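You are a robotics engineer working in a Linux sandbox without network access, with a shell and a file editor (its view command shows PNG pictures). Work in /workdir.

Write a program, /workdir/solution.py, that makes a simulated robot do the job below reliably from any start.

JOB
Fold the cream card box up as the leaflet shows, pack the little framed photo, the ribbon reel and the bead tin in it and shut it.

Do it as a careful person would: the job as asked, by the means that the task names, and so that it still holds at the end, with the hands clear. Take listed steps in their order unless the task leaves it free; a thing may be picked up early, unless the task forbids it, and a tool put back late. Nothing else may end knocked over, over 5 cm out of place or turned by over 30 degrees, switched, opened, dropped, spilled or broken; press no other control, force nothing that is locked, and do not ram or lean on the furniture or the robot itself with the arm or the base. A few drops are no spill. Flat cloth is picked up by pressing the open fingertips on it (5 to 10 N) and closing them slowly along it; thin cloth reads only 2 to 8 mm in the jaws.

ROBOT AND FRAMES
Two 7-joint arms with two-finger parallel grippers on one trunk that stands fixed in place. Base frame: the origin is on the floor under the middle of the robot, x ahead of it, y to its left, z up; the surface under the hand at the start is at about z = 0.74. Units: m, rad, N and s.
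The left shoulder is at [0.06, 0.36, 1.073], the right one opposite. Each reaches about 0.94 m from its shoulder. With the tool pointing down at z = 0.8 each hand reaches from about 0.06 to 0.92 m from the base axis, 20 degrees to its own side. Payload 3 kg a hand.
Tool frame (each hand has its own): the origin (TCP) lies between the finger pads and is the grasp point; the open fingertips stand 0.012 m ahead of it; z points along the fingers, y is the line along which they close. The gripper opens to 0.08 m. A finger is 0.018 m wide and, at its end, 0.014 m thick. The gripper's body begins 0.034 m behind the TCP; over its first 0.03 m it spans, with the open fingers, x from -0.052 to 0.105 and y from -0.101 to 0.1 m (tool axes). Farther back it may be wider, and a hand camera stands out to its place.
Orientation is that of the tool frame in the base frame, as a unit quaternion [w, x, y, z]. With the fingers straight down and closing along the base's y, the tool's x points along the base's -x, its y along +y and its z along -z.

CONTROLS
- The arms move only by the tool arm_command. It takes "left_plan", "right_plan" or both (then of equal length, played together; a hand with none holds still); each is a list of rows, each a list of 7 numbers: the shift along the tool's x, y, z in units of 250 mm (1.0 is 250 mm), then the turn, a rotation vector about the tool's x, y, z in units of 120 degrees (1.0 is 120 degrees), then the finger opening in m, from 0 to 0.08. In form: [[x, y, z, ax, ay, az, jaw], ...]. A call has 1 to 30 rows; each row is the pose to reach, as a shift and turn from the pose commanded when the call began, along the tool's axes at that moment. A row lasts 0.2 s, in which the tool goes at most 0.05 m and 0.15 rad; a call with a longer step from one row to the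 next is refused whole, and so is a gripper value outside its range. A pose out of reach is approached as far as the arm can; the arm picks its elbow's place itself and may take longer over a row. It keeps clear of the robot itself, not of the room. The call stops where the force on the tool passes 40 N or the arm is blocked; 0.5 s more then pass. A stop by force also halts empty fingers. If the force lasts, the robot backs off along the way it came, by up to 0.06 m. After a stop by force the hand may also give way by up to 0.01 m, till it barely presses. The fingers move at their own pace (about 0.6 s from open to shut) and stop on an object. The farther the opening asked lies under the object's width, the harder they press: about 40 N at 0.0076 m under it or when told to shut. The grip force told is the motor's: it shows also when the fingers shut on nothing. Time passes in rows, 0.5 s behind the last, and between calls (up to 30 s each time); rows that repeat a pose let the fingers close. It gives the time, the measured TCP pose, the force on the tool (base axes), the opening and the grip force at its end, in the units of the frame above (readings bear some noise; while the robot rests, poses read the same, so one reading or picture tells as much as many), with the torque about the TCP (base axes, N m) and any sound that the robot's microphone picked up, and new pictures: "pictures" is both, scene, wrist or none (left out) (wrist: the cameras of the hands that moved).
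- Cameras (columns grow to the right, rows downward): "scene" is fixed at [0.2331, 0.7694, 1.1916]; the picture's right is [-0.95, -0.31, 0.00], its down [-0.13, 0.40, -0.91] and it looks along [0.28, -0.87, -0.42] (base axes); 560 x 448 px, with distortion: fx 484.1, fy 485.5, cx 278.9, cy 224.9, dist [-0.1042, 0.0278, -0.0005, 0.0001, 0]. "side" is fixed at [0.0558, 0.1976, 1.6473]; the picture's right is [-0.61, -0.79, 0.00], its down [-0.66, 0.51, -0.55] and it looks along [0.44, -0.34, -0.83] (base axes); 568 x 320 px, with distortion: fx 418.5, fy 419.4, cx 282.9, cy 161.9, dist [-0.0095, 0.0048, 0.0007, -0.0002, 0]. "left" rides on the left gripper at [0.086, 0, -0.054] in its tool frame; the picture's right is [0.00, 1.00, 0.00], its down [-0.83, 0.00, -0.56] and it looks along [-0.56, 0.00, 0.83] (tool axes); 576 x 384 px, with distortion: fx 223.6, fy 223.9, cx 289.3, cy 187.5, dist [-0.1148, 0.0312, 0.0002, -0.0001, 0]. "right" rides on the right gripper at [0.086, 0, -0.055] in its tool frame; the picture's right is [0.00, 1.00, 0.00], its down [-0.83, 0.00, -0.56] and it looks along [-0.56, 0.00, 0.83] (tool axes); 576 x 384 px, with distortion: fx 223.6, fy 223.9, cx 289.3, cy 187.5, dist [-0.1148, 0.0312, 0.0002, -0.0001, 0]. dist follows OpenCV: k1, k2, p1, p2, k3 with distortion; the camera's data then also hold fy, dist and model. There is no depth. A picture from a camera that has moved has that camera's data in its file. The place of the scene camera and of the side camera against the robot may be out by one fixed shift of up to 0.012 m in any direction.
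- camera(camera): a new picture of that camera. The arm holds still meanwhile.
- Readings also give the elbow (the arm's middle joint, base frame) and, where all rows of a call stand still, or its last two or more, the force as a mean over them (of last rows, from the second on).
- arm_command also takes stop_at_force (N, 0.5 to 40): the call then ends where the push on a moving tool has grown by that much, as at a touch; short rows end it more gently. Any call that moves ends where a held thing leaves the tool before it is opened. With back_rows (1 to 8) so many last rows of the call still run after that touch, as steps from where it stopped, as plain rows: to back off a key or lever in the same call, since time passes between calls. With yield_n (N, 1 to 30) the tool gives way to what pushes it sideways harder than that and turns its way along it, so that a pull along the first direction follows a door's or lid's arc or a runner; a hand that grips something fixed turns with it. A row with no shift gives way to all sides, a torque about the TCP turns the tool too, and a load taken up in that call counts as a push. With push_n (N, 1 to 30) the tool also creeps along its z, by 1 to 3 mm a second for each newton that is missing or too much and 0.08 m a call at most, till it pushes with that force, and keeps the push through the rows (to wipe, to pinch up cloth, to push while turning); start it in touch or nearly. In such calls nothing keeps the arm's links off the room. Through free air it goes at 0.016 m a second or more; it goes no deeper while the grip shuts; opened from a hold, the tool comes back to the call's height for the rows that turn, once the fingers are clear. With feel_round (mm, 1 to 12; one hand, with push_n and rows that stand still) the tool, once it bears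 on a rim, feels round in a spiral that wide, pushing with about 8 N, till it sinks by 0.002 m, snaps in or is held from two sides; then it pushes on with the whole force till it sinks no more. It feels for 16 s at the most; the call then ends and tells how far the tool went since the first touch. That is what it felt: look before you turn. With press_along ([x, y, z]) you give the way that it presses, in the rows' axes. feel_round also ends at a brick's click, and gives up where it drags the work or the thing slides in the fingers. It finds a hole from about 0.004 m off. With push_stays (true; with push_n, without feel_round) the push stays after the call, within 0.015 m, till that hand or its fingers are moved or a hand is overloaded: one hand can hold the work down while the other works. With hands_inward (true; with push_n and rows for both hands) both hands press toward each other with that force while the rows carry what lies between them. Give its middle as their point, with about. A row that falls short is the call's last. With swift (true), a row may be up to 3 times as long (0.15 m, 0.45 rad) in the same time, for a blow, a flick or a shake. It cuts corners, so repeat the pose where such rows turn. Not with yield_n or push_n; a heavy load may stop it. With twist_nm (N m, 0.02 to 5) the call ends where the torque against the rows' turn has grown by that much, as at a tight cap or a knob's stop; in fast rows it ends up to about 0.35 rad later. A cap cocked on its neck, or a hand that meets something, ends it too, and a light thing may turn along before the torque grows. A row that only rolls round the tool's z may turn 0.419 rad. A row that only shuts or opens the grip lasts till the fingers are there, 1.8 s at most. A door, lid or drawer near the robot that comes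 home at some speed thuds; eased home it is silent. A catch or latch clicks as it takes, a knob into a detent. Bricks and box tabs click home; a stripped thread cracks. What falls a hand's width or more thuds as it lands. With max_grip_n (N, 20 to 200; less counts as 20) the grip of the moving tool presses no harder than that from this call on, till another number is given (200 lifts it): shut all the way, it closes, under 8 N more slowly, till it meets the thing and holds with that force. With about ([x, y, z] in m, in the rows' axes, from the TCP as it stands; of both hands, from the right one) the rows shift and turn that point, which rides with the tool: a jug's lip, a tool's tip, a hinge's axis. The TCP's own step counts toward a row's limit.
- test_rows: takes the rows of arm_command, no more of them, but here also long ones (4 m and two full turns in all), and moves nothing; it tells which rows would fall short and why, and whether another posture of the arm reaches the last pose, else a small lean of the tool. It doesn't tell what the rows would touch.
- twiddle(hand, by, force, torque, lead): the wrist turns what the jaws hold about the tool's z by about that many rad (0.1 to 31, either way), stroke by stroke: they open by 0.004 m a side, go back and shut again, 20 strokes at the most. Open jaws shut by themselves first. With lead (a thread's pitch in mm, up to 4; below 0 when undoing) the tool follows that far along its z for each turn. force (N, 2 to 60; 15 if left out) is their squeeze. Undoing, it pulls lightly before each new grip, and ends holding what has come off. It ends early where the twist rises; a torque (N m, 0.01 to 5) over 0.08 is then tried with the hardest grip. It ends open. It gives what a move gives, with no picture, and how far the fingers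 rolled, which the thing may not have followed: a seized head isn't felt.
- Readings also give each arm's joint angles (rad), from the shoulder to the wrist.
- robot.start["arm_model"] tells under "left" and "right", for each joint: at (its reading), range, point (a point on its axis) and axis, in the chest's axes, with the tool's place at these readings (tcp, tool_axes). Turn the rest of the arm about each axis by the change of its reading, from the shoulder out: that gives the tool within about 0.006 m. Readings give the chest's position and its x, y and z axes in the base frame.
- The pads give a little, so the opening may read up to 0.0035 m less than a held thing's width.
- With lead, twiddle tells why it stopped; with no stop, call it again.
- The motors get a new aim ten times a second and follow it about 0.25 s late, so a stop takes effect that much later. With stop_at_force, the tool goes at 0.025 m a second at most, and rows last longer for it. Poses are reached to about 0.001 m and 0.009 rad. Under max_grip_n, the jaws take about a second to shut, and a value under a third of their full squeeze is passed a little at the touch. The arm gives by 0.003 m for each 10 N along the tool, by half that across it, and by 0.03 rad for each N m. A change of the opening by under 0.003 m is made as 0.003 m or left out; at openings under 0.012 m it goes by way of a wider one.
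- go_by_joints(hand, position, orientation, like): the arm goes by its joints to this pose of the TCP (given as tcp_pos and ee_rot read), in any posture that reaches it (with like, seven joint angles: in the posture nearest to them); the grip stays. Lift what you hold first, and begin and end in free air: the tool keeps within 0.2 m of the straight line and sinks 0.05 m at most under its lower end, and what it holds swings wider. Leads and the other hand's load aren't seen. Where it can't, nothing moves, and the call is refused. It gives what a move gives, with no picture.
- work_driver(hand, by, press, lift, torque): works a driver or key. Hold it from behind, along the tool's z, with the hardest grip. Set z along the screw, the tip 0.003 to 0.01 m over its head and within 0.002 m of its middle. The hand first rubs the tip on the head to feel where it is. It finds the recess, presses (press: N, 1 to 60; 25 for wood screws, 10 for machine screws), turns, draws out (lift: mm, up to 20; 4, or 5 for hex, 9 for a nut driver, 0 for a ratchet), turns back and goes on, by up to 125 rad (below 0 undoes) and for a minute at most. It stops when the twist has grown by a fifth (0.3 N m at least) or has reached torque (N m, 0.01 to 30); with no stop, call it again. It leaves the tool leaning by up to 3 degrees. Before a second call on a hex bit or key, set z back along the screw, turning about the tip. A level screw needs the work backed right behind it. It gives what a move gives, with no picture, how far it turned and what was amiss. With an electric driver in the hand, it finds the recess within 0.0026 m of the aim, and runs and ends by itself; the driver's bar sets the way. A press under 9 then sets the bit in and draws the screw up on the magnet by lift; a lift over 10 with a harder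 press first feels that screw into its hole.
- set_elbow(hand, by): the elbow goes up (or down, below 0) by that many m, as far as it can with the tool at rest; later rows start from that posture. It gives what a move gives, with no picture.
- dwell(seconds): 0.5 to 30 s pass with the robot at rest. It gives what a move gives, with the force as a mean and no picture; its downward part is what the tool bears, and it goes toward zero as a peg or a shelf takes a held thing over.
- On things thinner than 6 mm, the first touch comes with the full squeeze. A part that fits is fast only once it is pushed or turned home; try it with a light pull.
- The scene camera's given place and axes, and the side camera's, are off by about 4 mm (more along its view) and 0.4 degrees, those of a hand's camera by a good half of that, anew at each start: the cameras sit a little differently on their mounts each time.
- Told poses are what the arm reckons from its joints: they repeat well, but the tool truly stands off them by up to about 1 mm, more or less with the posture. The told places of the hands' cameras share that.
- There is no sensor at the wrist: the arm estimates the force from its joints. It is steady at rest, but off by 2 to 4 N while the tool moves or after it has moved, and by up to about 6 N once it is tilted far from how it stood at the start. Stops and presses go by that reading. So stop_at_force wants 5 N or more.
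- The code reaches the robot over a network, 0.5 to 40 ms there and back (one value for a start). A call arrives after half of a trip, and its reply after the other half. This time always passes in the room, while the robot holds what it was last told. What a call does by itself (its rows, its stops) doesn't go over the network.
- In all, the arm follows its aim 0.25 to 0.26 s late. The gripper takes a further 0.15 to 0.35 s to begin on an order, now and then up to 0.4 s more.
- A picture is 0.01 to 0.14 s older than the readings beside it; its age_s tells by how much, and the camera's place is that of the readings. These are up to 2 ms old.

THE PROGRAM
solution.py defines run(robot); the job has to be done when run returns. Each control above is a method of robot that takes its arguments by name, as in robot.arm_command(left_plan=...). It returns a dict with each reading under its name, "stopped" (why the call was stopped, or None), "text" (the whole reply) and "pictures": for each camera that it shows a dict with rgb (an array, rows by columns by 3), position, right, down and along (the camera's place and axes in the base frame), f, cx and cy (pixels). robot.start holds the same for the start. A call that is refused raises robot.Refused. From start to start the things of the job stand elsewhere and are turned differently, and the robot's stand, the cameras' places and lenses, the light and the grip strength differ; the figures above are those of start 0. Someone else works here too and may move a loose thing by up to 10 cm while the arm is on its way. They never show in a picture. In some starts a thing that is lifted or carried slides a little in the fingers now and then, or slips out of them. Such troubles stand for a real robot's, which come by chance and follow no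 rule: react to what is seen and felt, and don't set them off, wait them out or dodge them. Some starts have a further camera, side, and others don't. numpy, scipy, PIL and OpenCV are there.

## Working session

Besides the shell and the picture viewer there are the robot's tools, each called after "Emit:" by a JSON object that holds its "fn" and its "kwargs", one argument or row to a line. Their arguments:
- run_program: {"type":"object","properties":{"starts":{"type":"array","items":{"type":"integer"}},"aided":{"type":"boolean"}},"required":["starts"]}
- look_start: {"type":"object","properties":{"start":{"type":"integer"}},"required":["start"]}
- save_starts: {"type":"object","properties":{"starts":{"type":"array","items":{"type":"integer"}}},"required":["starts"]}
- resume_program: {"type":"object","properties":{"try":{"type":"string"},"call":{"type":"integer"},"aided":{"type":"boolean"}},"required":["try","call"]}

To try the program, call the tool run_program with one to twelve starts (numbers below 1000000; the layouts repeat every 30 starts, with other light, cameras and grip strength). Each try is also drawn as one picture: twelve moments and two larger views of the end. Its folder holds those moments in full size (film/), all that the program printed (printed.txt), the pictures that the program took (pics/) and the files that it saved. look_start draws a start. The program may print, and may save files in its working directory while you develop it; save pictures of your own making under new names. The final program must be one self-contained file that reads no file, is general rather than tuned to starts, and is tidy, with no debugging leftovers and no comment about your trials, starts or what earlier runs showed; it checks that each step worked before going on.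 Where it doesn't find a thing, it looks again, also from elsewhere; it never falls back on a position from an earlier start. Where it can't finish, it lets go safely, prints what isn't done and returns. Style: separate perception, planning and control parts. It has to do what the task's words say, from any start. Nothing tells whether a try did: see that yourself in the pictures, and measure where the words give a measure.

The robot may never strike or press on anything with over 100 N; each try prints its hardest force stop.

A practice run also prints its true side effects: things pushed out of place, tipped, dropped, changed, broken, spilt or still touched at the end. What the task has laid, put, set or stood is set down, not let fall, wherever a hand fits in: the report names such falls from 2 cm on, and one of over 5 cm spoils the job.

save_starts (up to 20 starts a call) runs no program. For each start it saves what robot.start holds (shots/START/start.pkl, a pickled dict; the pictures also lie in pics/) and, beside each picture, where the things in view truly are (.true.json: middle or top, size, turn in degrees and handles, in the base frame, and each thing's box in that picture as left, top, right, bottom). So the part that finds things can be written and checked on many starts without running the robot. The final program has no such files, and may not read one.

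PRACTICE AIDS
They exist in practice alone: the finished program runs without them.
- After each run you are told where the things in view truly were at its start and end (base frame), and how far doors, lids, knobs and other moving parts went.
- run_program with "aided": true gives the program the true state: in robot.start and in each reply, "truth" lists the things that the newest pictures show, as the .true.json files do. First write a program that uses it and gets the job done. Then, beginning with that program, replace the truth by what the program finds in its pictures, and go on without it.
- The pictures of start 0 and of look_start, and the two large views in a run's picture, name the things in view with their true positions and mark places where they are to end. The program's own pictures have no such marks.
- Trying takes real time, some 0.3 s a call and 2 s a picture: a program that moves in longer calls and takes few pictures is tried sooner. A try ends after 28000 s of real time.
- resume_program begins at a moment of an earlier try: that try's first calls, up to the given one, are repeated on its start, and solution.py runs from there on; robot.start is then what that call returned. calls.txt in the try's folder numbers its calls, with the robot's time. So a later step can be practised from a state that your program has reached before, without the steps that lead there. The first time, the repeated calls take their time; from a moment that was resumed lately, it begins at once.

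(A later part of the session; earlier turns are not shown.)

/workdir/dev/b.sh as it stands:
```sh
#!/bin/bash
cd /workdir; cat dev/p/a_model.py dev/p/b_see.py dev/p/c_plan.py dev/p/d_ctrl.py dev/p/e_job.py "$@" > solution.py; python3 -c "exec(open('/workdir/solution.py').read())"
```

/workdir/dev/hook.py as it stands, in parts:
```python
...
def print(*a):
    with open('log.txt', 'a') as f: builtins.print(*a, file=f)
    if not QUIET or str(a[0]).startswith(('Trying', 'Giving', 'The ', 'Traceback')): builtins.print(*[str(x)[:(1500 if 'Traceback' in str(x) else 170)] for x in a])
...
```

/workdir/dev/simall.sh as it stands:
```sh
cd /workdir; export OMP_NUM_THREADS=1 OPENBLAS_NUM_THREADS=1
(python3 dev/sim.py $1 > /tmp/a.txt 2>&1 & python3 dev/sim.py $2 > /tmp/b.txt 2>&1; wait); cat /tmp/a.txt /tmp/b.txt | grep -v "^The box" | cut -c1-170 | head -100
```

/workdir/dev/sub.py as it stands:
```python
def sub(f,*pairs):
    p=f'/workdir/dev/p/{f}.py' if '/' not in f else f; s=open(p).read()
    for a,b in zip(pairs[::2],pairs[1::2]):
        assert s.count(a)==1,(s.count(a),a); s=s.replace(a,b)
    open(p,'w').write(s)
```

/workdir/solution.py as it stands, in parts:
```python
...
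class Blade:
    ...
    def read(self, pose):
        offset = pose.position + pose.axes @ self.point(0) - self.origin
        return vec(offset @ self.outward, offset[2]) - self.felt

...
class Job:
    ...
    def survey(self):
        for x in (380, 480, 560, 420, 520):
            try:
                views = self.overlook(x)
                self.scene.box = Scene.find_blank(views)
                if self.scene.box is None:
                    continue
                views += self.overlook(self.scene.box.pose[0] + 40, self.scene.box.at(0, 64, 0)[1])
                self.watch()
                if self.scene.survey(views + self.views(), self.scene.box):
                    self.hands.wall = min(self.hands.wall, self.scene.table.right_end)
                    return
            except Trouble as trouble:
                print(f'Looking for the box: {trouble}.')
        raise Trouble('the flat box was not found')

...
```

View /workdir/out/rect.png

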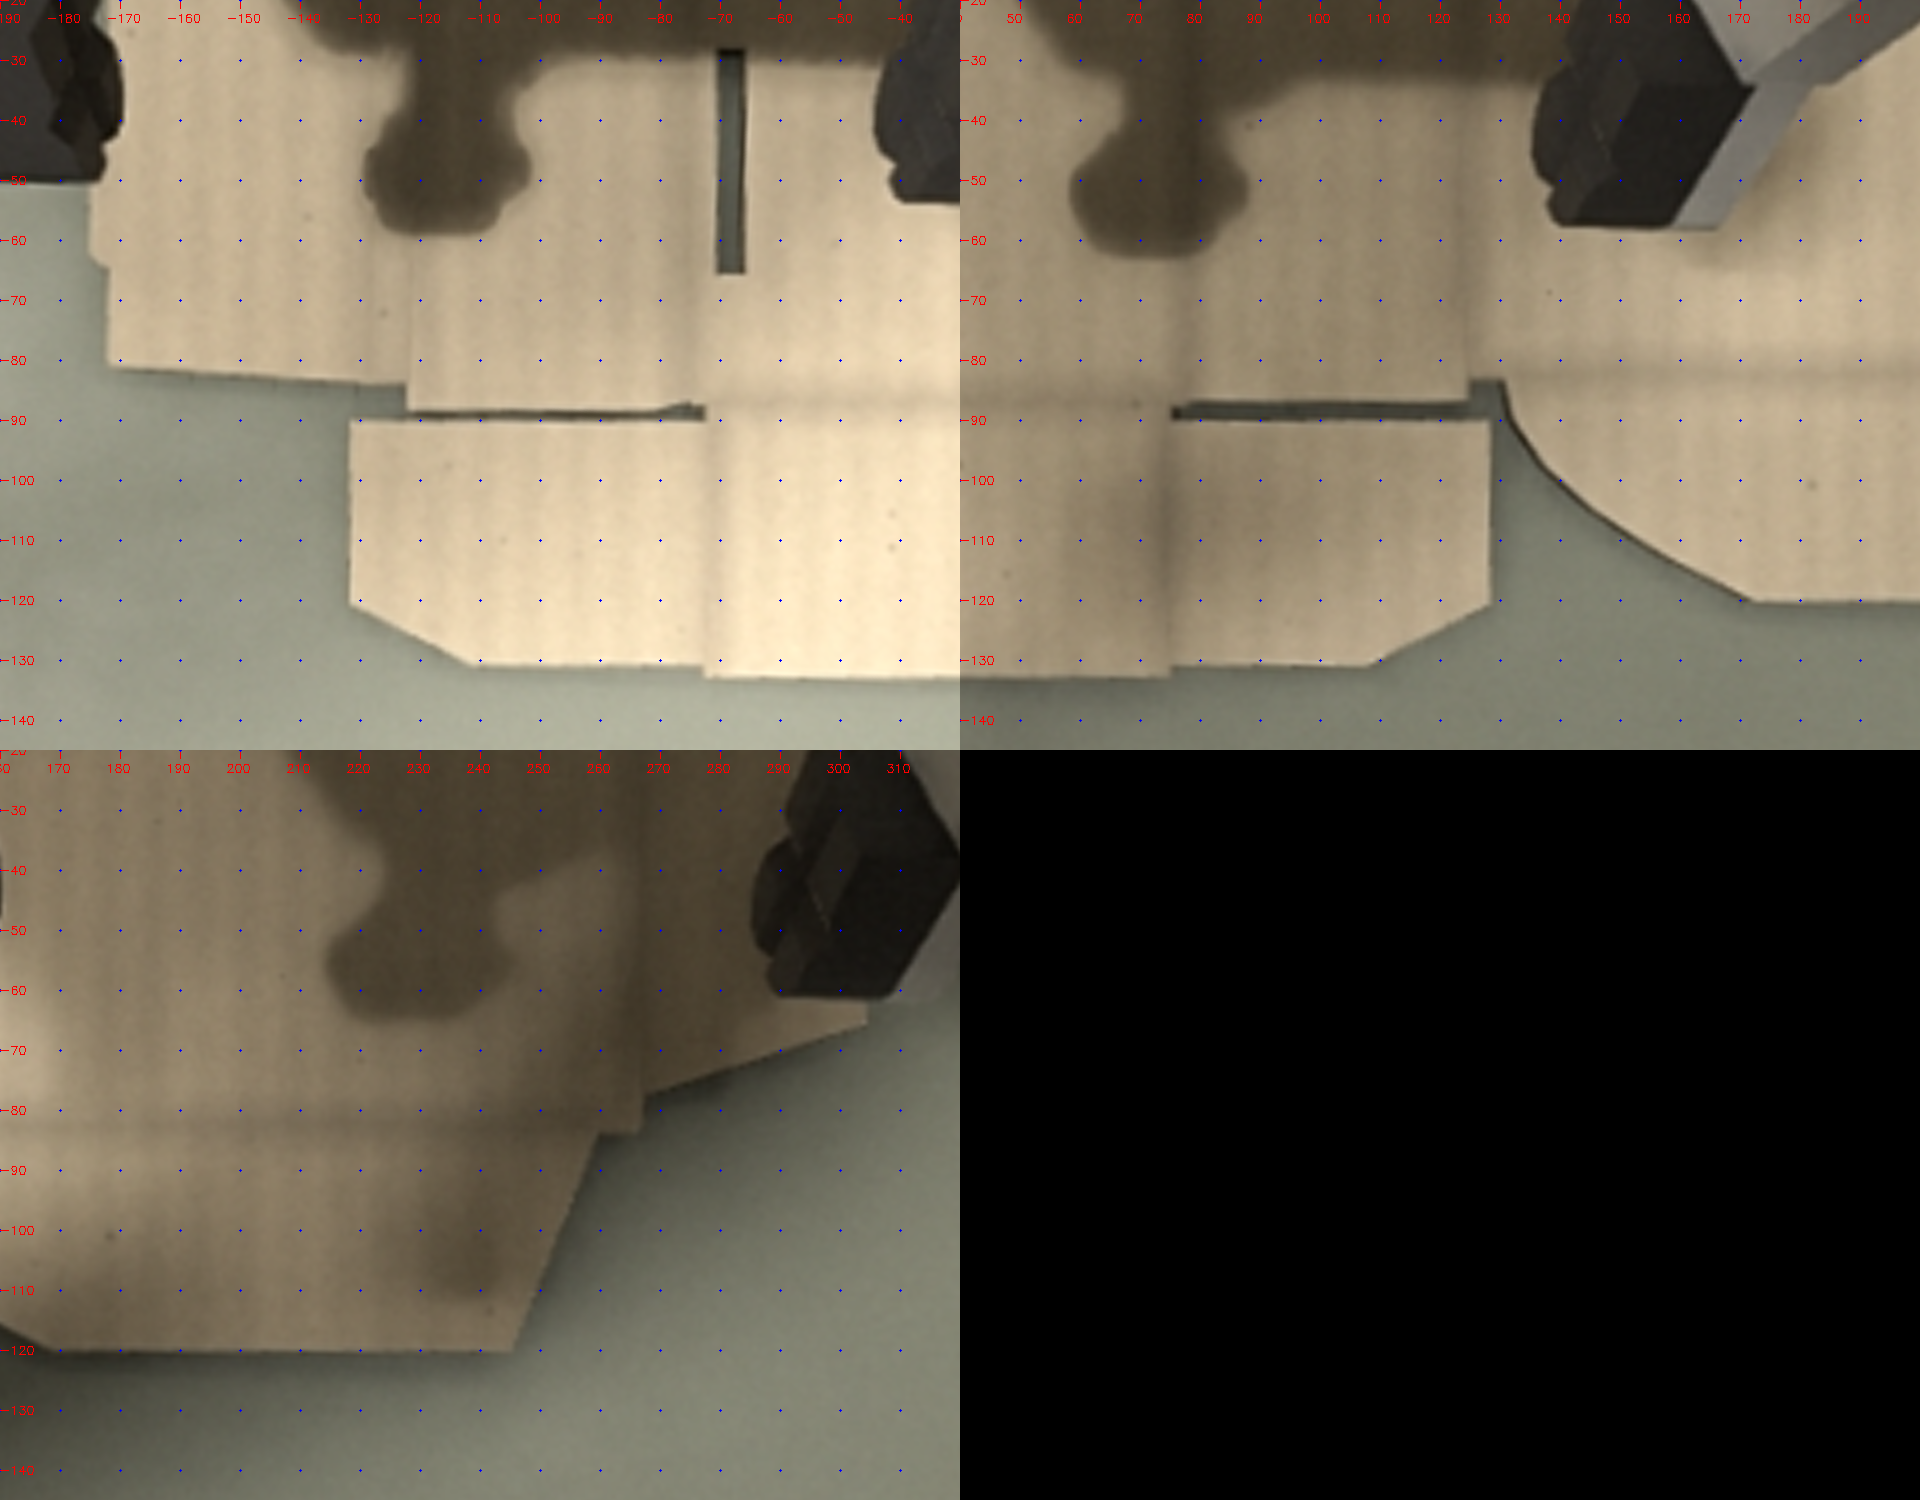

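View /workdir/out/l3.png

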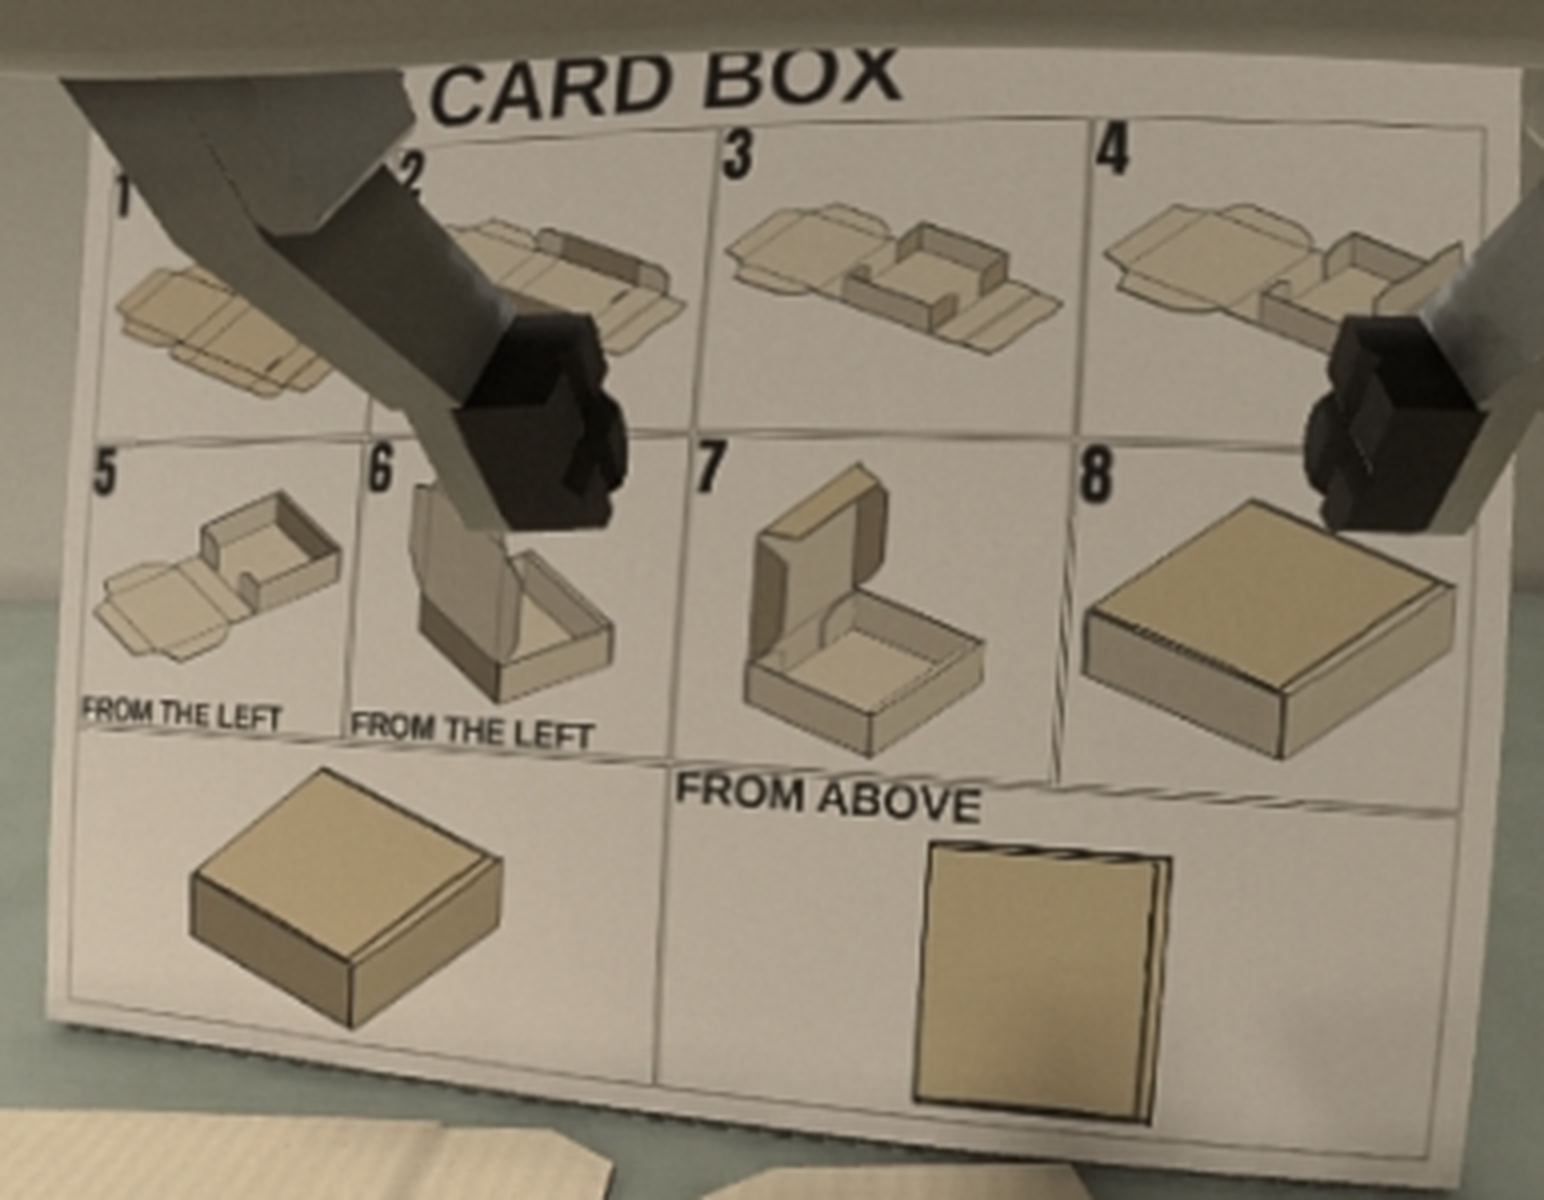

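```bash
cd /workdir; cat > /tmp/ed.py <<'E'
exec(open('/workdir/dev/sub.py').read())
sub('e_job',
'''        except Trouble as trouble:
            print(f'Trying to {what}: {trouble}.')''','''        except (Trouble, ValueError) as trouble:
            print(f'Trying to {what}: {trouble}.')''',
'''        except Trouble as trouble:
            print(f'Giving up''','''        except Exception as trouble:
            print(f'Giving up''',
'''            except Trouble as trouble:
                print(f'Looking for''','''            except (Trouble, ValueError) as trouble:
                print(f'Looking for''')
E
python3 /tmp/ed.py; sh dev/b.sh dev/hook.py; python3 -m pyflakes solution.py 2>/dev/null | head; sh dev/simall.sh e o | head -60
```

```text
0 [523. -86.   4.] -> hoto reel (482, -60)  tin (452, -120) edge 332.0 -732.0 t 858
   fold the flap: RATE(0.7, 'left', 'attempt/inspect/watch')
2 [609.  -2. 152.] -> (562, 0) edge 432.0 -780.0 t 758
4 [609.  98. 167.] ->  tin (558, 60) edge 428.0 -676.0 t 780
6 [535. -14. 177.] -> hoto (522, 0) edge 332.0 -772.0 t 781
8 [542. 102. 169.] ->  tin  tin (498, 80) edge 288.0 -676.0 t 805
   fold the near wing: RATE(0.61, 'right', 'attempt/inspect/watch')
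10 [601.  46. 193.] -> (510, 60) edge 380.0 -728.0 t 760
12 [608.  67. 202.] ->  tin (558, 60) edge 428.0 -676.0 t 780
14 [722.  92. 143.] -> reel  tin (594, 20) edge 484.0 -680.0 t 806
16 [616.  27. 200.] -> (558, 40) edge 428.0 -724.0 t 758
18 [517.  69. 201.] ->  tin (468, 40) (468, 100) edge 328.0 -680.0 t 807
   fold the near wing: RATE(0.77, 'right', 'attempt/inspect/watch')
   fold the flap: RATE(0.63, 'right', 'attempt/inspect/watch')
20 [516.  87. 176.] ->  tin  tin (462, 20) (482, 80) edge 332.0 -680.0 t 830
   fold the near wing: RATE(0.77, 'right', 'attempt/fold_wing/fold_over/lift_edge')
22 [618. -19. 218.] -> reel (562, 20) edge 432.0 -776.0 t 783
24 [643.  37. 154.] -> reel (558, 60) edge 428.0 -728.0 t 780
26 [716.  87. 188.] -> (580, 60) edge 480.0 -676.0 t 759
28 [567.  -0. 187.] -> hoto reel (492, 60) edge 332.0 -776.0 t 806
1 [676.  89. 173.] ->  tin (590, 40) edge 480.0 -680.0 t 780
3 [627. 125. 175.] ->  tin (562, 60) edge 432.0 -628.0 t 780
5 [511. -13. 183.] ->  tin edge 332.0 -776.0 t 757
7 [496.  50. 191.] -> hoto reel edge 100.0 -720.0 t 779
   roll and lock the front wall: LIM(0.07, 'left', 7, 'attempt/roll_front/seat_tabs')
9 [619.  25. 179.] ->  tin reel (490, 60) edge 380.0 -728.0 t 807
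11 [473.  35. 190.] -> (410, 60)  tin (410, -20) hoto (490, 60) edge 280.0 -724.0 t 859
   roll and lock the front wall: LIM(0.03, 'left', 7, 'attempt/roll_front/seat_tabs')
13 [673.  27.   8.] ->  tin (586, -40) edge 476.0 -628.0 t 784
15 [602. -86.   2.] -> reel (558, -60) edge 428.0 -724.0 t 784
17 [510.  37. 190.] -> reel (490, 60) (410, 60) edge 280.0 -728.0 t 807
   fold the flap: RATE(0.67, 'right', 'attempt/inspect/watch')
19 [ 619. -138.  334.] -> reel (560, -60) edge 430.0 -784.0 t 785
21 [633. 129. 192.] ->  tin (562, 60) edge 432.0 -628.0 t 780
23 [580.  71. 181.] ->  tin (474, 40) (464, 100) edge 384.0 -680.0 t 808
   fold the flap: RATE(0.63, 'right', 'attempt/inspect/watch')
25 [712.  17. 192.] -> reel (590, 40) edge 480.0 -728.0 t 782
27 [ 470. -179.  342.] -> hoto reel (506, -100) edge 316.0 -800.0 t 808
29 [565. -58. 182.] -> hoto reel (510, 60) edge 380.0 -800.0 t 808
```

Emit:
{"fn": "run_program", "kwargs": {
  "starts": [60,61,62,63,64,66,68,69,70,74,76,77],
  "aided": true
}}

```text
start 60: the program ran to its end; ended at 888 s after 454 calls; force stops 1, the hardest at 40 N; side effects: none; picture: runs/095_start60/film.png
truly, at the start (base frame, m): cream card box middle [0.522, -0.085, 0.741], turned 4.0 degrees; little framed photo middle [0.601, 0.257, 0.748], turned -106.0 degrees; cream card box inside top [0.522, -0.084, 0.743], turned 4.0 degrees; ribbon reel middle [0.454, 0.31, 0.749], turned -71.0 degrees; bead tin middle [0.514, -0.339, 0.749], turned -103.0 degrees; cream card box lid flap middle [0.503, 0.197, 0.741], turned to 0.0 degrees (shut 90.0, open 0.0); cream card box lid middle [0.509, 0.107, 0.741], turned to 0.0 degrees (shut 90.0, open 0.0); cream card box right lid wing middle [0.608, 0.117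, 0.741], turned to 0.0 degrees (shut 90.0, open 0.0); cream card box left lid wing middle [0.41, 0.104, 0.741], turned to 0.0 degrees (shut 90.0, open 0.0); cream card box inner wall middle [0.532, -0.236, 0.741], turned to 0.0 degrees (shut 90.0, open 0.0); cream card box wall top middle [0.531, -0.21, 0.741], turned to -0.0 degrees (shut 90.0, open 0.0); cream card box front wall middle [0.529, -0.184, 0.741], turned to -0.0 degrees (shut 90.0, open 0.0); cream card box back wall middle [0.516, 0.014, 0.741], turned to -0.0 degrees (shut 90.0, open 0.0); cream card box right front ear middle [0.638, -0.18, 0.741], turned to -0.0 degrees (shut 90.0, open 0.0); cream card box left front ear middle [0.42, -0.194, 0.741], turned to -0.0 degrees (shut 90.0, open 0.0); cream card box right back ear middle [0.624, 0.02, 0.741], turned to 0.0 degrees (shut 90.0, open 0.0)
truly, at the end (base frame, m): cream card box middle [0.518, -0.087, 0.741], turned 4.0 degrees; cream card box inside top [0.518, -0.085, 0.743], turned 4.0 degrees; bead tin middle [0.556, -0.107, 0.752], turned -86.0 degrees; cream card box wall top middle [0.524, -0.16, 0.787], turned to 88.7 degrees (shut 90.0, open 0.0); cream card box front wall middle [0.524, -0.163, 0.764], turned to 89.3 degrees (shut 90.0, open 0.0); cream card box inner wall middle [0.523, -0.156, 0.765], turned to 90.4 degrees (shut 90.0, open 0.0); cream card box lid flap middle [0.523, -0.152, 0.765], turned to 85.7 degrees (shut 90.0, open 0.0); cream card box right front ear middle [0.582, -0.156, 0.764], turned to 89.6 degrees (shut 90.0, open 0.0); cream card box left front ear middle [0.466, -0.164, 0.764], turned to 89.6 degrees (shut 90.0, open 0.0); cream card box back wall middle [0.512, -0.009, 0.764], turned to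 87.3 degrees (shut 90.0, open 0.0); cream card box right back ear middle [0.574, -0.009, 0.764], turned to 89.4 degrees (shut 90.0, open 0.0); cream card box left back ear middle [0.452, -0.018, 0.764], turned to 89.4 degrees (shut 90.0, open 0.0); cream card box lid middle [0.518, -0.08, 0.785], turned to 93.9 degrees (shut 90.0, open 0.0); cream card box right lid wing middle [0.599, -0.076, 0.768], turned to 93.0 degrees (shut 90.0, open 0.0); cream card box left lid wing middle [0.437, -0.088, 0.768], turned to 93.8 degrees (shut 90.0, open 0.0); cream card box right side middle [0.605, -0.08, 0.764], turned to 89.4 degrees (shut 90.0, open 0.0)
truly, parts that move: cream card box lid flap turns from 90 (shut) to 0 (open) degrees: 0 at the start, -0.1 to 102.2 on the way, 85.7 at the end; cream card box lid turns from 90 (shut) to 0 (open) degrees: 0 at the start, -0.7 to 93.9 on the way, 93.9 at the end; cream card box right lid wing turns from 90 (shut) to 0 (open) degrees: 0 at the start, 0 to 157.3 on the way, 93 at the end; cream card box left lid wing turns from 90 (shut) to 0 (open) degrees: 0 at the start, 0 to 158.7 on the way, 93.8 at the end; cream card box inner wall turns from 90 (shut) to 0 (open) degrees: 0 at the start, 0 to 108.3 on the way, 90.4 at the end; cream card box wall top turns from 90 (shut) to 0 (open) degrees: -0 at the start, -0.2 to 97.8 on the way, 88.7 at the end; cream card box front wall turns from 90 (shut) to 0 (open) degrees: -0 at the start, -0.1 to 90.7 on the way, 89.3 at the end; cream card box back wall turns from 90 (shut) to 0 (open) degrees: -0 at the start, -1.6 to 90.6 on the way, 87.3 at the end
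The box is folded, packed and shut.

start 61: the program ran to its end; ended at 964 s after 474 calls; force stops 0; side effects: none; picture: runs/095_start61/film.png
truly, at the start (base frame, m): cream card box middle [0.676, 0.089, 0.741], turned 173.0 degrees; little framed photo middle [0.755, 0.33, 0.748], turned -103.0 degrees; cream card box inside top [0.676, 0.087, 0.743], turned 173.0 degrees; ribbon reel middle [0.641, 0.355, 0.749], turned -68.0 degrees; bead tin middle [0.67, -0.274, 0.749], turned -80.0 degrees; cream card box right front ear middle [0.58, 0.204, 0.741], turned to -0.0 degrees (shut 90.0, open 0.0); cream card box right lid wing middle [0.553, -0.093, 0.741], turned to 0.0 degrees (shut 90.0, open 0.0); cream card box right back ear middle [0.556, 0.005, 0.741], turned to 0.0 degrees (shut 90.0, open 0.0); cream card box inner wall middle [0.695, 0.238, 0.741], turned to 0.0 degrees (shut 90.0, open 0.0); cream card box wall top middle [0.691, 0.213, 0.741], turned to -0.0 degrees (shut 90.0, open 0.0); cream card box right side middle [0.568, 0.103, 0.741], turned to 0.0 degrees (shut 90.0, open 0.0); cream card box front wall middle [0.688, 0.188, 0.741], turned to -0.0 degrees (shut 90.0, open 0.0); cream card box lid middle [0.652, -0.103, 0.741], turned to 0.0 degrees (shut 90.0, open 0.0); cream card box back wall middle [0.664, -0.009, 0.741], turned to -0.0 degrees (shut 90.0, open 0.0); cream card box lid flap middle [0.641, -0.192, 0.741], turned to 0.0 degrees (shut 90.0, open 0.0)
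truly, at the end (base frame, m): cream card box middle [0.583, 0.024, 0.741], turned -179.0 degrees; little framed photo middle [0.612, 0.039, 0.751], turned -178.0 degrees; cream card box inside top [0.583, 0.022, 0.743], turned -179.0 degrees; ribbon reel middle [0.561, -0.014, 0.752], turned -89.0 degrees; bead tin middle [0.547, 0.051, 0.752], turned -88.0 degrees; cream card box wall top middle [0.581, 0.097, 0.787], turned to 87.4 degrees (shut 90.0, open 0.0); cream card box front wall middle [0.581, 0.101, 0.764], turned to 89.3 degrees (shut 90.0, open 0.0); cream card box inner wall middle [0.581, 0.094, 0.765], turned to 91.7 degrees (shut 90.0, open 0.0); cream card box lid flap middle [0.581, 0.089, 0.765], turned to 85.5 degrees (shut 90.0, open 0.0); cream card box right front ear middle [0.523, 0.096, 0.764], turned to 89.6 degrees (shut 90.0, open 0.0); cream card box left front ear middle [0.639, 0.099, 0.764], turned to 89.6 degrees (shut 90.0, open 0.0); cream card box back wall middle [0.585, -0.054, 0.764], turned to 87.3 degrees (shut 90.0, open 0.0); cream card box right back ear middle [0.524, -0.051, 0.764], turned to 89.5 degrees (shut 90.0, open 0.0); cream card box left back ear middle [0.646, -0.048, 0.764], turned to 89.5 degrees (shut 90.0, open 0.0); cream card box lid middle [0.583, 0.017, 0.785], turned to 94.1 degrees (shut 90.0, open 0.0); cream card box right lid wing middle [0.502, 0.017, 0.768], turned to 93.7 degrees (shut 90.0, open 0.0)
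truly, parts that move: cream card box right front ear turns from 90 (shut) to 0 (open) degrees: -0 at the start, -25.4 to 154.7 on the way, 89.6 at the end; cream card box right lid wing turns from 90 (shut) to 0 (open) degrees: 0 at the start, 0 to 158.6 on the way, 93.7 at the end; cream card box right back ear turns from 90 (shut) to 0 (open) degrees: 0 at the start, -25.4 to 154.6 on the way, 89.5 at the end; cream card box inner wall turns from 90 (shut) to 0 (open) degrees: 0 at the start, 0 to 104.8 on the way, 91.7 at the end; cream card box wall top turns from 90 (shut) to 0 (open) degrees: -0 at the start, -0.2 to 98.2 on the way, 87.4 at the end; cream card box right side turns from 90 (shut) to 0 (open) degrees: 0 at the start, 0 to 145.2 on the way, 89.4 at the end; cream card box front wall turns from 90 (shut) to 0 (open) degrees: -0 at the start, -0.1 to 90.7 on the way, 89.3 at the end; cream card box lid turns from 90 (shut) to 0 (open) degrees: 0 at the start, -0.7 to 94.1 on the way, 94.1 at the end
Trying to pack the ribbon reel: the fingers missed the ribbon reel.
The box is folded, packed and shut.

start 62: the program ran to its end; ended at 1042 s after 506 calls; force stops 1, the hardest at 40 N; side effects: none; picture: runs/095_start62/film.png
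truly, at the start (base frame, m): cream card box middle [0.609, -0.003, 0.741], turned 153.0 degrees; little framed photo middle [0.708, 0.222, 0.748], turned -86.0 degrees; cream card box inside top [0.608, -0.004, 0.743], turned 153.0 degrees; ribbon reel middle [0.562, 0.257, 0.749], turned -70.0 degrees; bead tin middle [0.6, -0.403, 0.749], turned -76.0 degrees; cream card box left lid wing middle [0.607, -0.222, 0.741], turned to 0.0 degrees (shut 90.0, open 0.0); cream card box right front ear middle [0.559, 0.138, 0.741], turned to -0.0 degrees (shut 90.0, open 0.0); cream card box lid flap middle [0.479, -0.254, 0.741], turned to 0.0 degrees (shut 90.0, open 0.0); cream card box lid middle [0.52, -0.174, 0.741], turned to -0.0 degrees (shut 90.0, open 0.0); cream card box left back ear middle [0.66, -0.14, 0.741], turned to 0.0 degrees (shut 90.0, open 0.0); cream card box inner wall middle [0.678, 0.131, 0.741], turned to 0.0 degrees (shut 90.0, open 0.0); cream card box wall top middle [0.667, 0.108, 0.741], turned to -0.0 degrees (shut 90.0, open 0.0); cream card box right side middle [0.512, 0.048, 0.741], turned to 0.0 degrees (shut 90.0, open 0.0); cream card box front wall middle [0.655, 0.086, 0.741], turned to -0.0 degrees (shut 90.0, open 0.0); cardboard base middle [0.605, -0.536, 0.745], turned 82.0 degrees; cream card box back wall middle [0.563, -0.091, 0.741], turned to -0.0 degrees (shut 90.0, open 0.0)
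truly, at the end (base frame, m): cream card box middle [0.538, 0.007, 0.741], turned -177.0 degrees; little framed photo middle [0.571, 0.027, 0.751], turned -177.0 degrees; cream card box inside top [0.538, 0.006, 0.743], turned -177.0 degrees; ribbon reel middle [0.517, -0.031, 0.752], turned -97.0 degrees; bead tin middle [0.502, 0.032, 0.752], turned -87.0 degrees; cream card box wall top middle [0.535, 0.081, 0.787], turned to 88.5 degrees (shut 90.0, open 0.0); cream card box front wall middle [0.535, 0.084, 0.764], turned to 89.3 degrees (shut 90.0, open 0.0); cream card box inner wall middle [0.535, 0.077, 0.765], turned to 90.6 degrees (shut 90.0, open 0.0); cream card box lid flap middle [0.535, 0.073, 0.763], turned to 84.8 degrees (shut 90.0, open 0.0); cream card box left front ear middle [0.593, 0.084, 0.764], turned to 89.6 degrees (shut 90.0, open 0.0); cream card box right front ear middle [0.477, 0.078, 0.764], turned to 89.6 degrees (shut 90.0, open 0.0); cream card box back wall middle [0.542, -0.07, 0.764], turned to 87.4 degrees (shut 90.0, open 0.0); cream card box right back ear middle [0.481, -0.069, 0.764], turned to 89.4 degrees (shut 90.0, open 0.0); cream card box left back ear middle [0.603, -0.063, 0.764], turned to 89.4 degrees (shut 90.0, open 0.0); cream card box lid middle [0.539, 0.0, 0.784], turned to 94.8 degrees (shut 90.0, open 0.0); cream card box left lid wing middle [0.62, 0.007, 0.767], turned to 93.3 degrees (shut 90.0, open 0.0)
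truly, parts that move: cream card box left lid wing turns from 90 (shut) to 0 (open) degrees: 0 at the start, 0 to 157.8 on the way, 93.3 at the end; cream card box right front ear turns from 90 (shut) to 0 (open) degrees: -0 at the start, -25.6 to 155.3 on the way, 89.6 at the end; cream card box lid flap turns from 90 (shut) to 0 (open) degrees: 0 at the start, 0 to 99.6 on the way, 84.8 at the end; cream card box lid turns from 90 (shut) to 0 (open) degrees: -0 at the start, -0.7 to 94.8 on the way, 94.8 at the end; cream card box left back ear turns from 90 (shut) to 0 (open) degrees: 0 at the start, -26.8 to 154.7 on the way, 89.4 at the end; cream card box inner wall turns from 90 (shut) to 0 (open) degrees: 0 at the start, 0 to 100.8 on the way, 90.6 at the end; cream card box wall top turns from 90 (shut) to 0 (open) degrees: -0 at the start, -0.1 to 97.7 on the way, 88.5 at the end; cream card box right side turns from 90 (shut) to 0 (open) degrees: 0 at the start, 0 to 145.2 on the way, 89.6 at the end
The box is folded, packed and shut.

start 63: the program ran to its end; ended at 921 s after 469 calls; force stops 2, the hardest at 40 N; side effects: none; picture: runs/095_start63/film.png
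truly, at the start (base frame, m): cream card box middle [0.627, 0.125, 0.741], turned 175.0 degrees; little framed photo middle [0.738, 0.387, 0.748], turned -107.0 degrees; cream card box inside top [0.627, 0.124, 0.743], turned 175.0 degrees; ribbon reel middle [0.592, 0.349, 0.749], turned -89.0 degrees; bead tin middle [0.646, -0.232, 0.749], turned -72.0 degrees; cream card box right lid wing middle [0.512, -0.062, 0.741], turned to 0.0 degrees (shut 90.0, open 0.0); cream card box right back ear middle [0.51, 0.036, 0.741], turned to 0.0 degrees (shut 90.0, open 0.0); cream card box lid middle [0.611, -0.067, 0.741], turned to 0.0 degrees (shut 90.0, open 0.0); cream card box lid flap middle [0.604, -0.156, 0.741], turned to 0.0 degrees (shut 90.0, open 0.0); cream card box right front ear middle [0.526, 0.236, 0.741], turned to -0.0 degrees (shut 90.0, open 0.0); cream card box back wall middle [0.619, 0.026, 0.741], turned to -0.0 degrees (shut 90.0, open 0.0); cream card box right side middle [0.518, 0.134, 0.741], turned to 0.0 degrees (shut 90.0, open 0.0); cream card box left lid wing middle [0.71, -0.078, 0.741], turned to 0.0 degrees (shut 90.0, open 0.0); cream card box inner wall middle [0.639, 0.276, 0.741], turned to 0.0 degrees (shut 90.0, open 0.0); cream card box wall top middle [0.637, 0.25, 0.741], turned to -0.0 degrees (shut 90.0, open 0.0); cream card box front wall middle [0.635, 0.224, 0.741], turned to -0.0 degrees (shut 90.0, open 0.0)
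truly, at the end (base frame, m): cream card box middle [0.543, 0.063, 0.741], turned -178.0 degrees; little framed photo middle [0.578, 0.08, 0.751], turned -179.0 degrees; cream card box inside top [0.543, 0.061, 0.743], turned -178.0 degrees; ribbon reel middle [0.519, 0.025, 0.752], turned -116.0 degrees; bead tin middle [0.506, 0.089, 0.752], turned -89.0 degrees; cream card box wall top middle [0.54, 0.137, 0.787], turned to 80.8 degrees (shut 90.0, open 0.0); cream card box front wall middle [0.54, 0.14, 0.764], turned to 89.4 degrees (shut 90.0, open 0.0); cream card box inner wall middle [0.541, 0.133, 0.765], turned to 98.1 degrees (shut 90.0, open 0.0); cream card box lid flap middle [0.541, 0.128, 0.766], turned to 86.1 degrees (shut 90.0, open 0.0); cream card box left front ear middle [0.599, 0.138, 0.764], turned to 89.6 degrees (shut 90.0, open 0.0); cream card box right front ear middle [0.482, 0.135, 0.764], turned to 89.6 degrees (shut 90.0, open 0.0); cream card box back wall middle [0.545, -0.015, 0.764], turned to 87.2 degrees (shut 90.0, open 0.0); cream card box left back ear middle [0.606, -0.009, 0.764], turned to 89.4 degrees (shut 90.0, open 0.0); cream card box right back ear middle [0.483, -0.012, 0.764], turned to 89.4 degrees (shut 90.0, open 0.0); cream card box lid middle [0.543, 0.056, 0.786], turned to 93.5 degrees (shut 90.0, open 0.0); cream card box left lid wing middle [0.623, 0.061, 0.768], turned to 94.2 degrees (shut 90.0, open 0.0)
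truly, parts that move: cream card box right lid wing turns from 90 (shut) to 0 (open) degrees: 0 at the start, 0 to 159.1 on the way, 94.2 at the end; cream card box right back ear turns from 90 (shut) to 0 (open) degrees: 0 at the start, -27.9 to 154.6 on the way, 89.4 at the end; cream card box lid turns from 90 (shut) to 0 (open) degrees: 0 at the start, -0.8 to 93.5 on the way, 93.5 at the end; cream card box lid flap turns from 90 (shut) to 0 (open) degrees: 0 at the start, 0 to 101.1 on the way, 86.1 at the end; cream card box right front ear turns from 90 (shut) to 0 (open) degrees: -0 at the start, -27.9 to 157.8 on the way, 89.6 at the end; cream card box back wall turns from 90 (shut) to 0 (open) degrees: -0 at the start, -1.9 to 90.6 on the way, 87.2 at the end; cream card box right side turns from 90 (shut) to 0 (open) degrees: 0 at the start, 0 to 146.3 on the way, 89.3 at the end; cream card box left lid wing turns from 90 (shut) to 0 (open) degrees: 0 at the start, 0 to 159.2 on the way, 94.2 at the end
Trying to roll and lock the front wall: stopped in row 3 (right hand): the force on the tool passed its limit at 40 N (the readings are from after the stop); the commande
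Trying to pack the little framed photo: the fingers missed the little framed photo.
The box is folded, packed and shut.

start 64: the program ran to its end; ended at 681 s after 336 calls; force stops 0; side effects: none; picture: runs/095_start64/film.png
truly, at the start (base frame, m): cream card box middle [0.609, 0.097, 0.741], turned 167.0 degrees; little framed photo middle [0.737, 0.326, 0.748], turned -92.0 degrees; cream card box inside top [0.608, 0.096, 0.743], turned 167.0 degrees; ribbon reel middle [0.576, 0.332, 0.749], turned -89.0 degrees; bead tin middle [0.612, -0.283, 0.749], turned -105.0 degrees; cream card box left lid wing middle [0.661, -0.116, 0.741], turned to 0.0 degrees (shut 90.0, open 0.0); cream card box lid middle [0.565, -0.091, 0.741], turned to 0.0 degrees (shut 90.0, open 0.0); cream card box lid flap middle [0.544, -0.178, 0.741], turned to 0.0 degrees (shut 90.0, open 0.0); cream card box back wall middle [0.586, 0.001, 0.741], turned to -0.0 degrees (shut 90.0, open 0.0); cream card box left back ear middle [0.692, -0.024, 0.741], turned to 0.0 degrees (shut 90.0, open 0.0); cream card box right lid wing middle [0.468, -0.071, 0.741], turned to 0.0 degrees (shut 90.0, open 0.0); cream card box right back ear middle [0.48, 0.026, 0.741], turned to 0.0 degrees (shut 90.0, open 0.0); cream card box left side middle [0.715, 0.072, 0.741], turned to 0.0 degrees (shut 90.0, open 0.0); cream card box inner wall middle [0.643, 0.244, 0.741], turned to 0.0 degrees (shut 90.0, open 0.0); cream card box right front ear middle [0.526, 0.221, 0.741], turned to -0.0 degrees (shut 90.0, open 0.0); cream card box wall top middle [0.637, 0.219, 0.741], turned to -0.0 degrees (shut 90.0, open 0.0)
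truly, at the end (base frame, m): cream card box middle [0.55, 0.04, 0.79], turned -178.0 degrees; little framed photo middle [0.737, 0.326, 0.748], turned -92.0 degrees; cream card box inside top [0.55, 0.038, 0.791], turned -178.0 degrees; ribbon reel middle [0.576, 0.332, 0.749], turned -89.0 degrees; bead tin middle [0.684, -0.288, 0.749], turned -105.0 degrees; cream card box wall top middle [0.549, 0.068, 0.872], turned to 88.8 degrees (shut 90.0, open 0.0); cream card box front wall middle [0.549, 0.085, 0.857], turned to 89.3 degrees (shut 90.0, open 0.0); cream card box inner wall middle [0.549, 0.079, 0.853], turned to 90.3 degrees (shut 90.0, open 0.0); cream card box left front ear middle [0.607, 0.084, 0.855], turned to 89.6 degrees (shut 90.0, open 0.0); cream card box right front ear middle [0.491, 0.08, 0.855], turned to 89.6 degrees (shut 90.0, open 0.0); cream card box left side middle [0.637, 0.028, 0.808], turned to 89.1 degrees (shut 90.0, open 0.0); cream card box right side middle [0.464, 0.023, 0.808], turned to 89.1 degrees (shut 90.0, open 0.0); cream card box lid middle [0.555, -0.135, 0.742], turned to -0.0 degrees (shut 90.0, open 0.0); cream card box lid flap middle [0.558, -0.225, 0.742], turned to 0.2 degrees (shut 90.0, open 0.0); cream card box left back ear middle [0.614, -0.028, 0.762], turned to 91.7 degrees (shut 90.0, open 0.0); cream card box right back ear middle [0.491, -0.032, 0.761], turned to 91.0 degrees (shut 90.0, open 0.0)
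truly, parts that move: cream card box left lid wing turns from 90 (shut) to 0 (open) degrees: 0 at the start, 0 to 0.3 on the way, 0.3 at the end; cream card box lid turns from 90 (shut) to 0 (open) degrees: 0 at the start, -0.1 to 0.1 on the way, -0 at the end; cream card box lid flap turns from 90 (shut) to 0 (open) degrees: 0 at the start, 0 to 0.2 on the way, 0.2 at the end; cream card box back wall turns from 90 (shut) to 0 (open) degrees: -0 at the start, -0 to 41.2 on the way, 39.8 at the end; cream card box left back ear turns from 90 (shut) to 0 (open) degrees: 0 at the start, -26.9 to 156.1 on the way, 91.7 at the end; cream card box right lid wing turns from 90 (shut) to 0 (open) degrees: 0 at the start, 0 to 0.3 on the way, 0.3 at the end; cream card box right back ear turns from 90 (shut) to 0 (open) degrees: 0 at the start, -27.9 to 155 on the way, 91 at the end; cream card box left side turns from 90 (shut) to 0 (open) degrees: 0 at the start, 0 to 145.7 on the way, 89.1 at the end
Trying to fold the near wing: stopped in row 3 (right hand): the arm was blocked (forearm on something outside); the commanded pose is now the measured one.
Trying to free the left hand: stopped in row 12 (right hand): the arm was blocked (forearm on something outside); the commanded pose is now the measured one.
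Trying to fold the near wing: stopped in row 3 (right hand): the arm was blocked (forearm on something outside); the commanded pose is now the measured one.
Trying to look at the box: stopped (right hand): the arm was blocked (forearm on something outside); the commanded pose is now the measured one.
Trying to fold the near wing: stopped in row 3 (right hand): the arm was blocked; the commanded pose is now the measured one.
Trying to free the left hand: stopped in row 1 (right hand): the arm was blocked (forearm on something outside); the commanded pose is now the measured one.
Trying to fold the near wing: stopped in row 3 (right hand): the arm was blocked; the commanded pose is now the measured one.
Trying to free the left hand: stopped in row 12 (right hand): the arm was blocked (forearm on something outside); the commanded pose is now the measured one.
Giving up: could not fold the near wing. Not done: fold the near wing, fold the far wing, fold the flap, set the tray down, pack the little framed photo, pack the ribbon

start 66: the program ran to its end; ended at 897 s after 448 calls; force stops 0; side effects: none; picture: runs/095_start66/film.png
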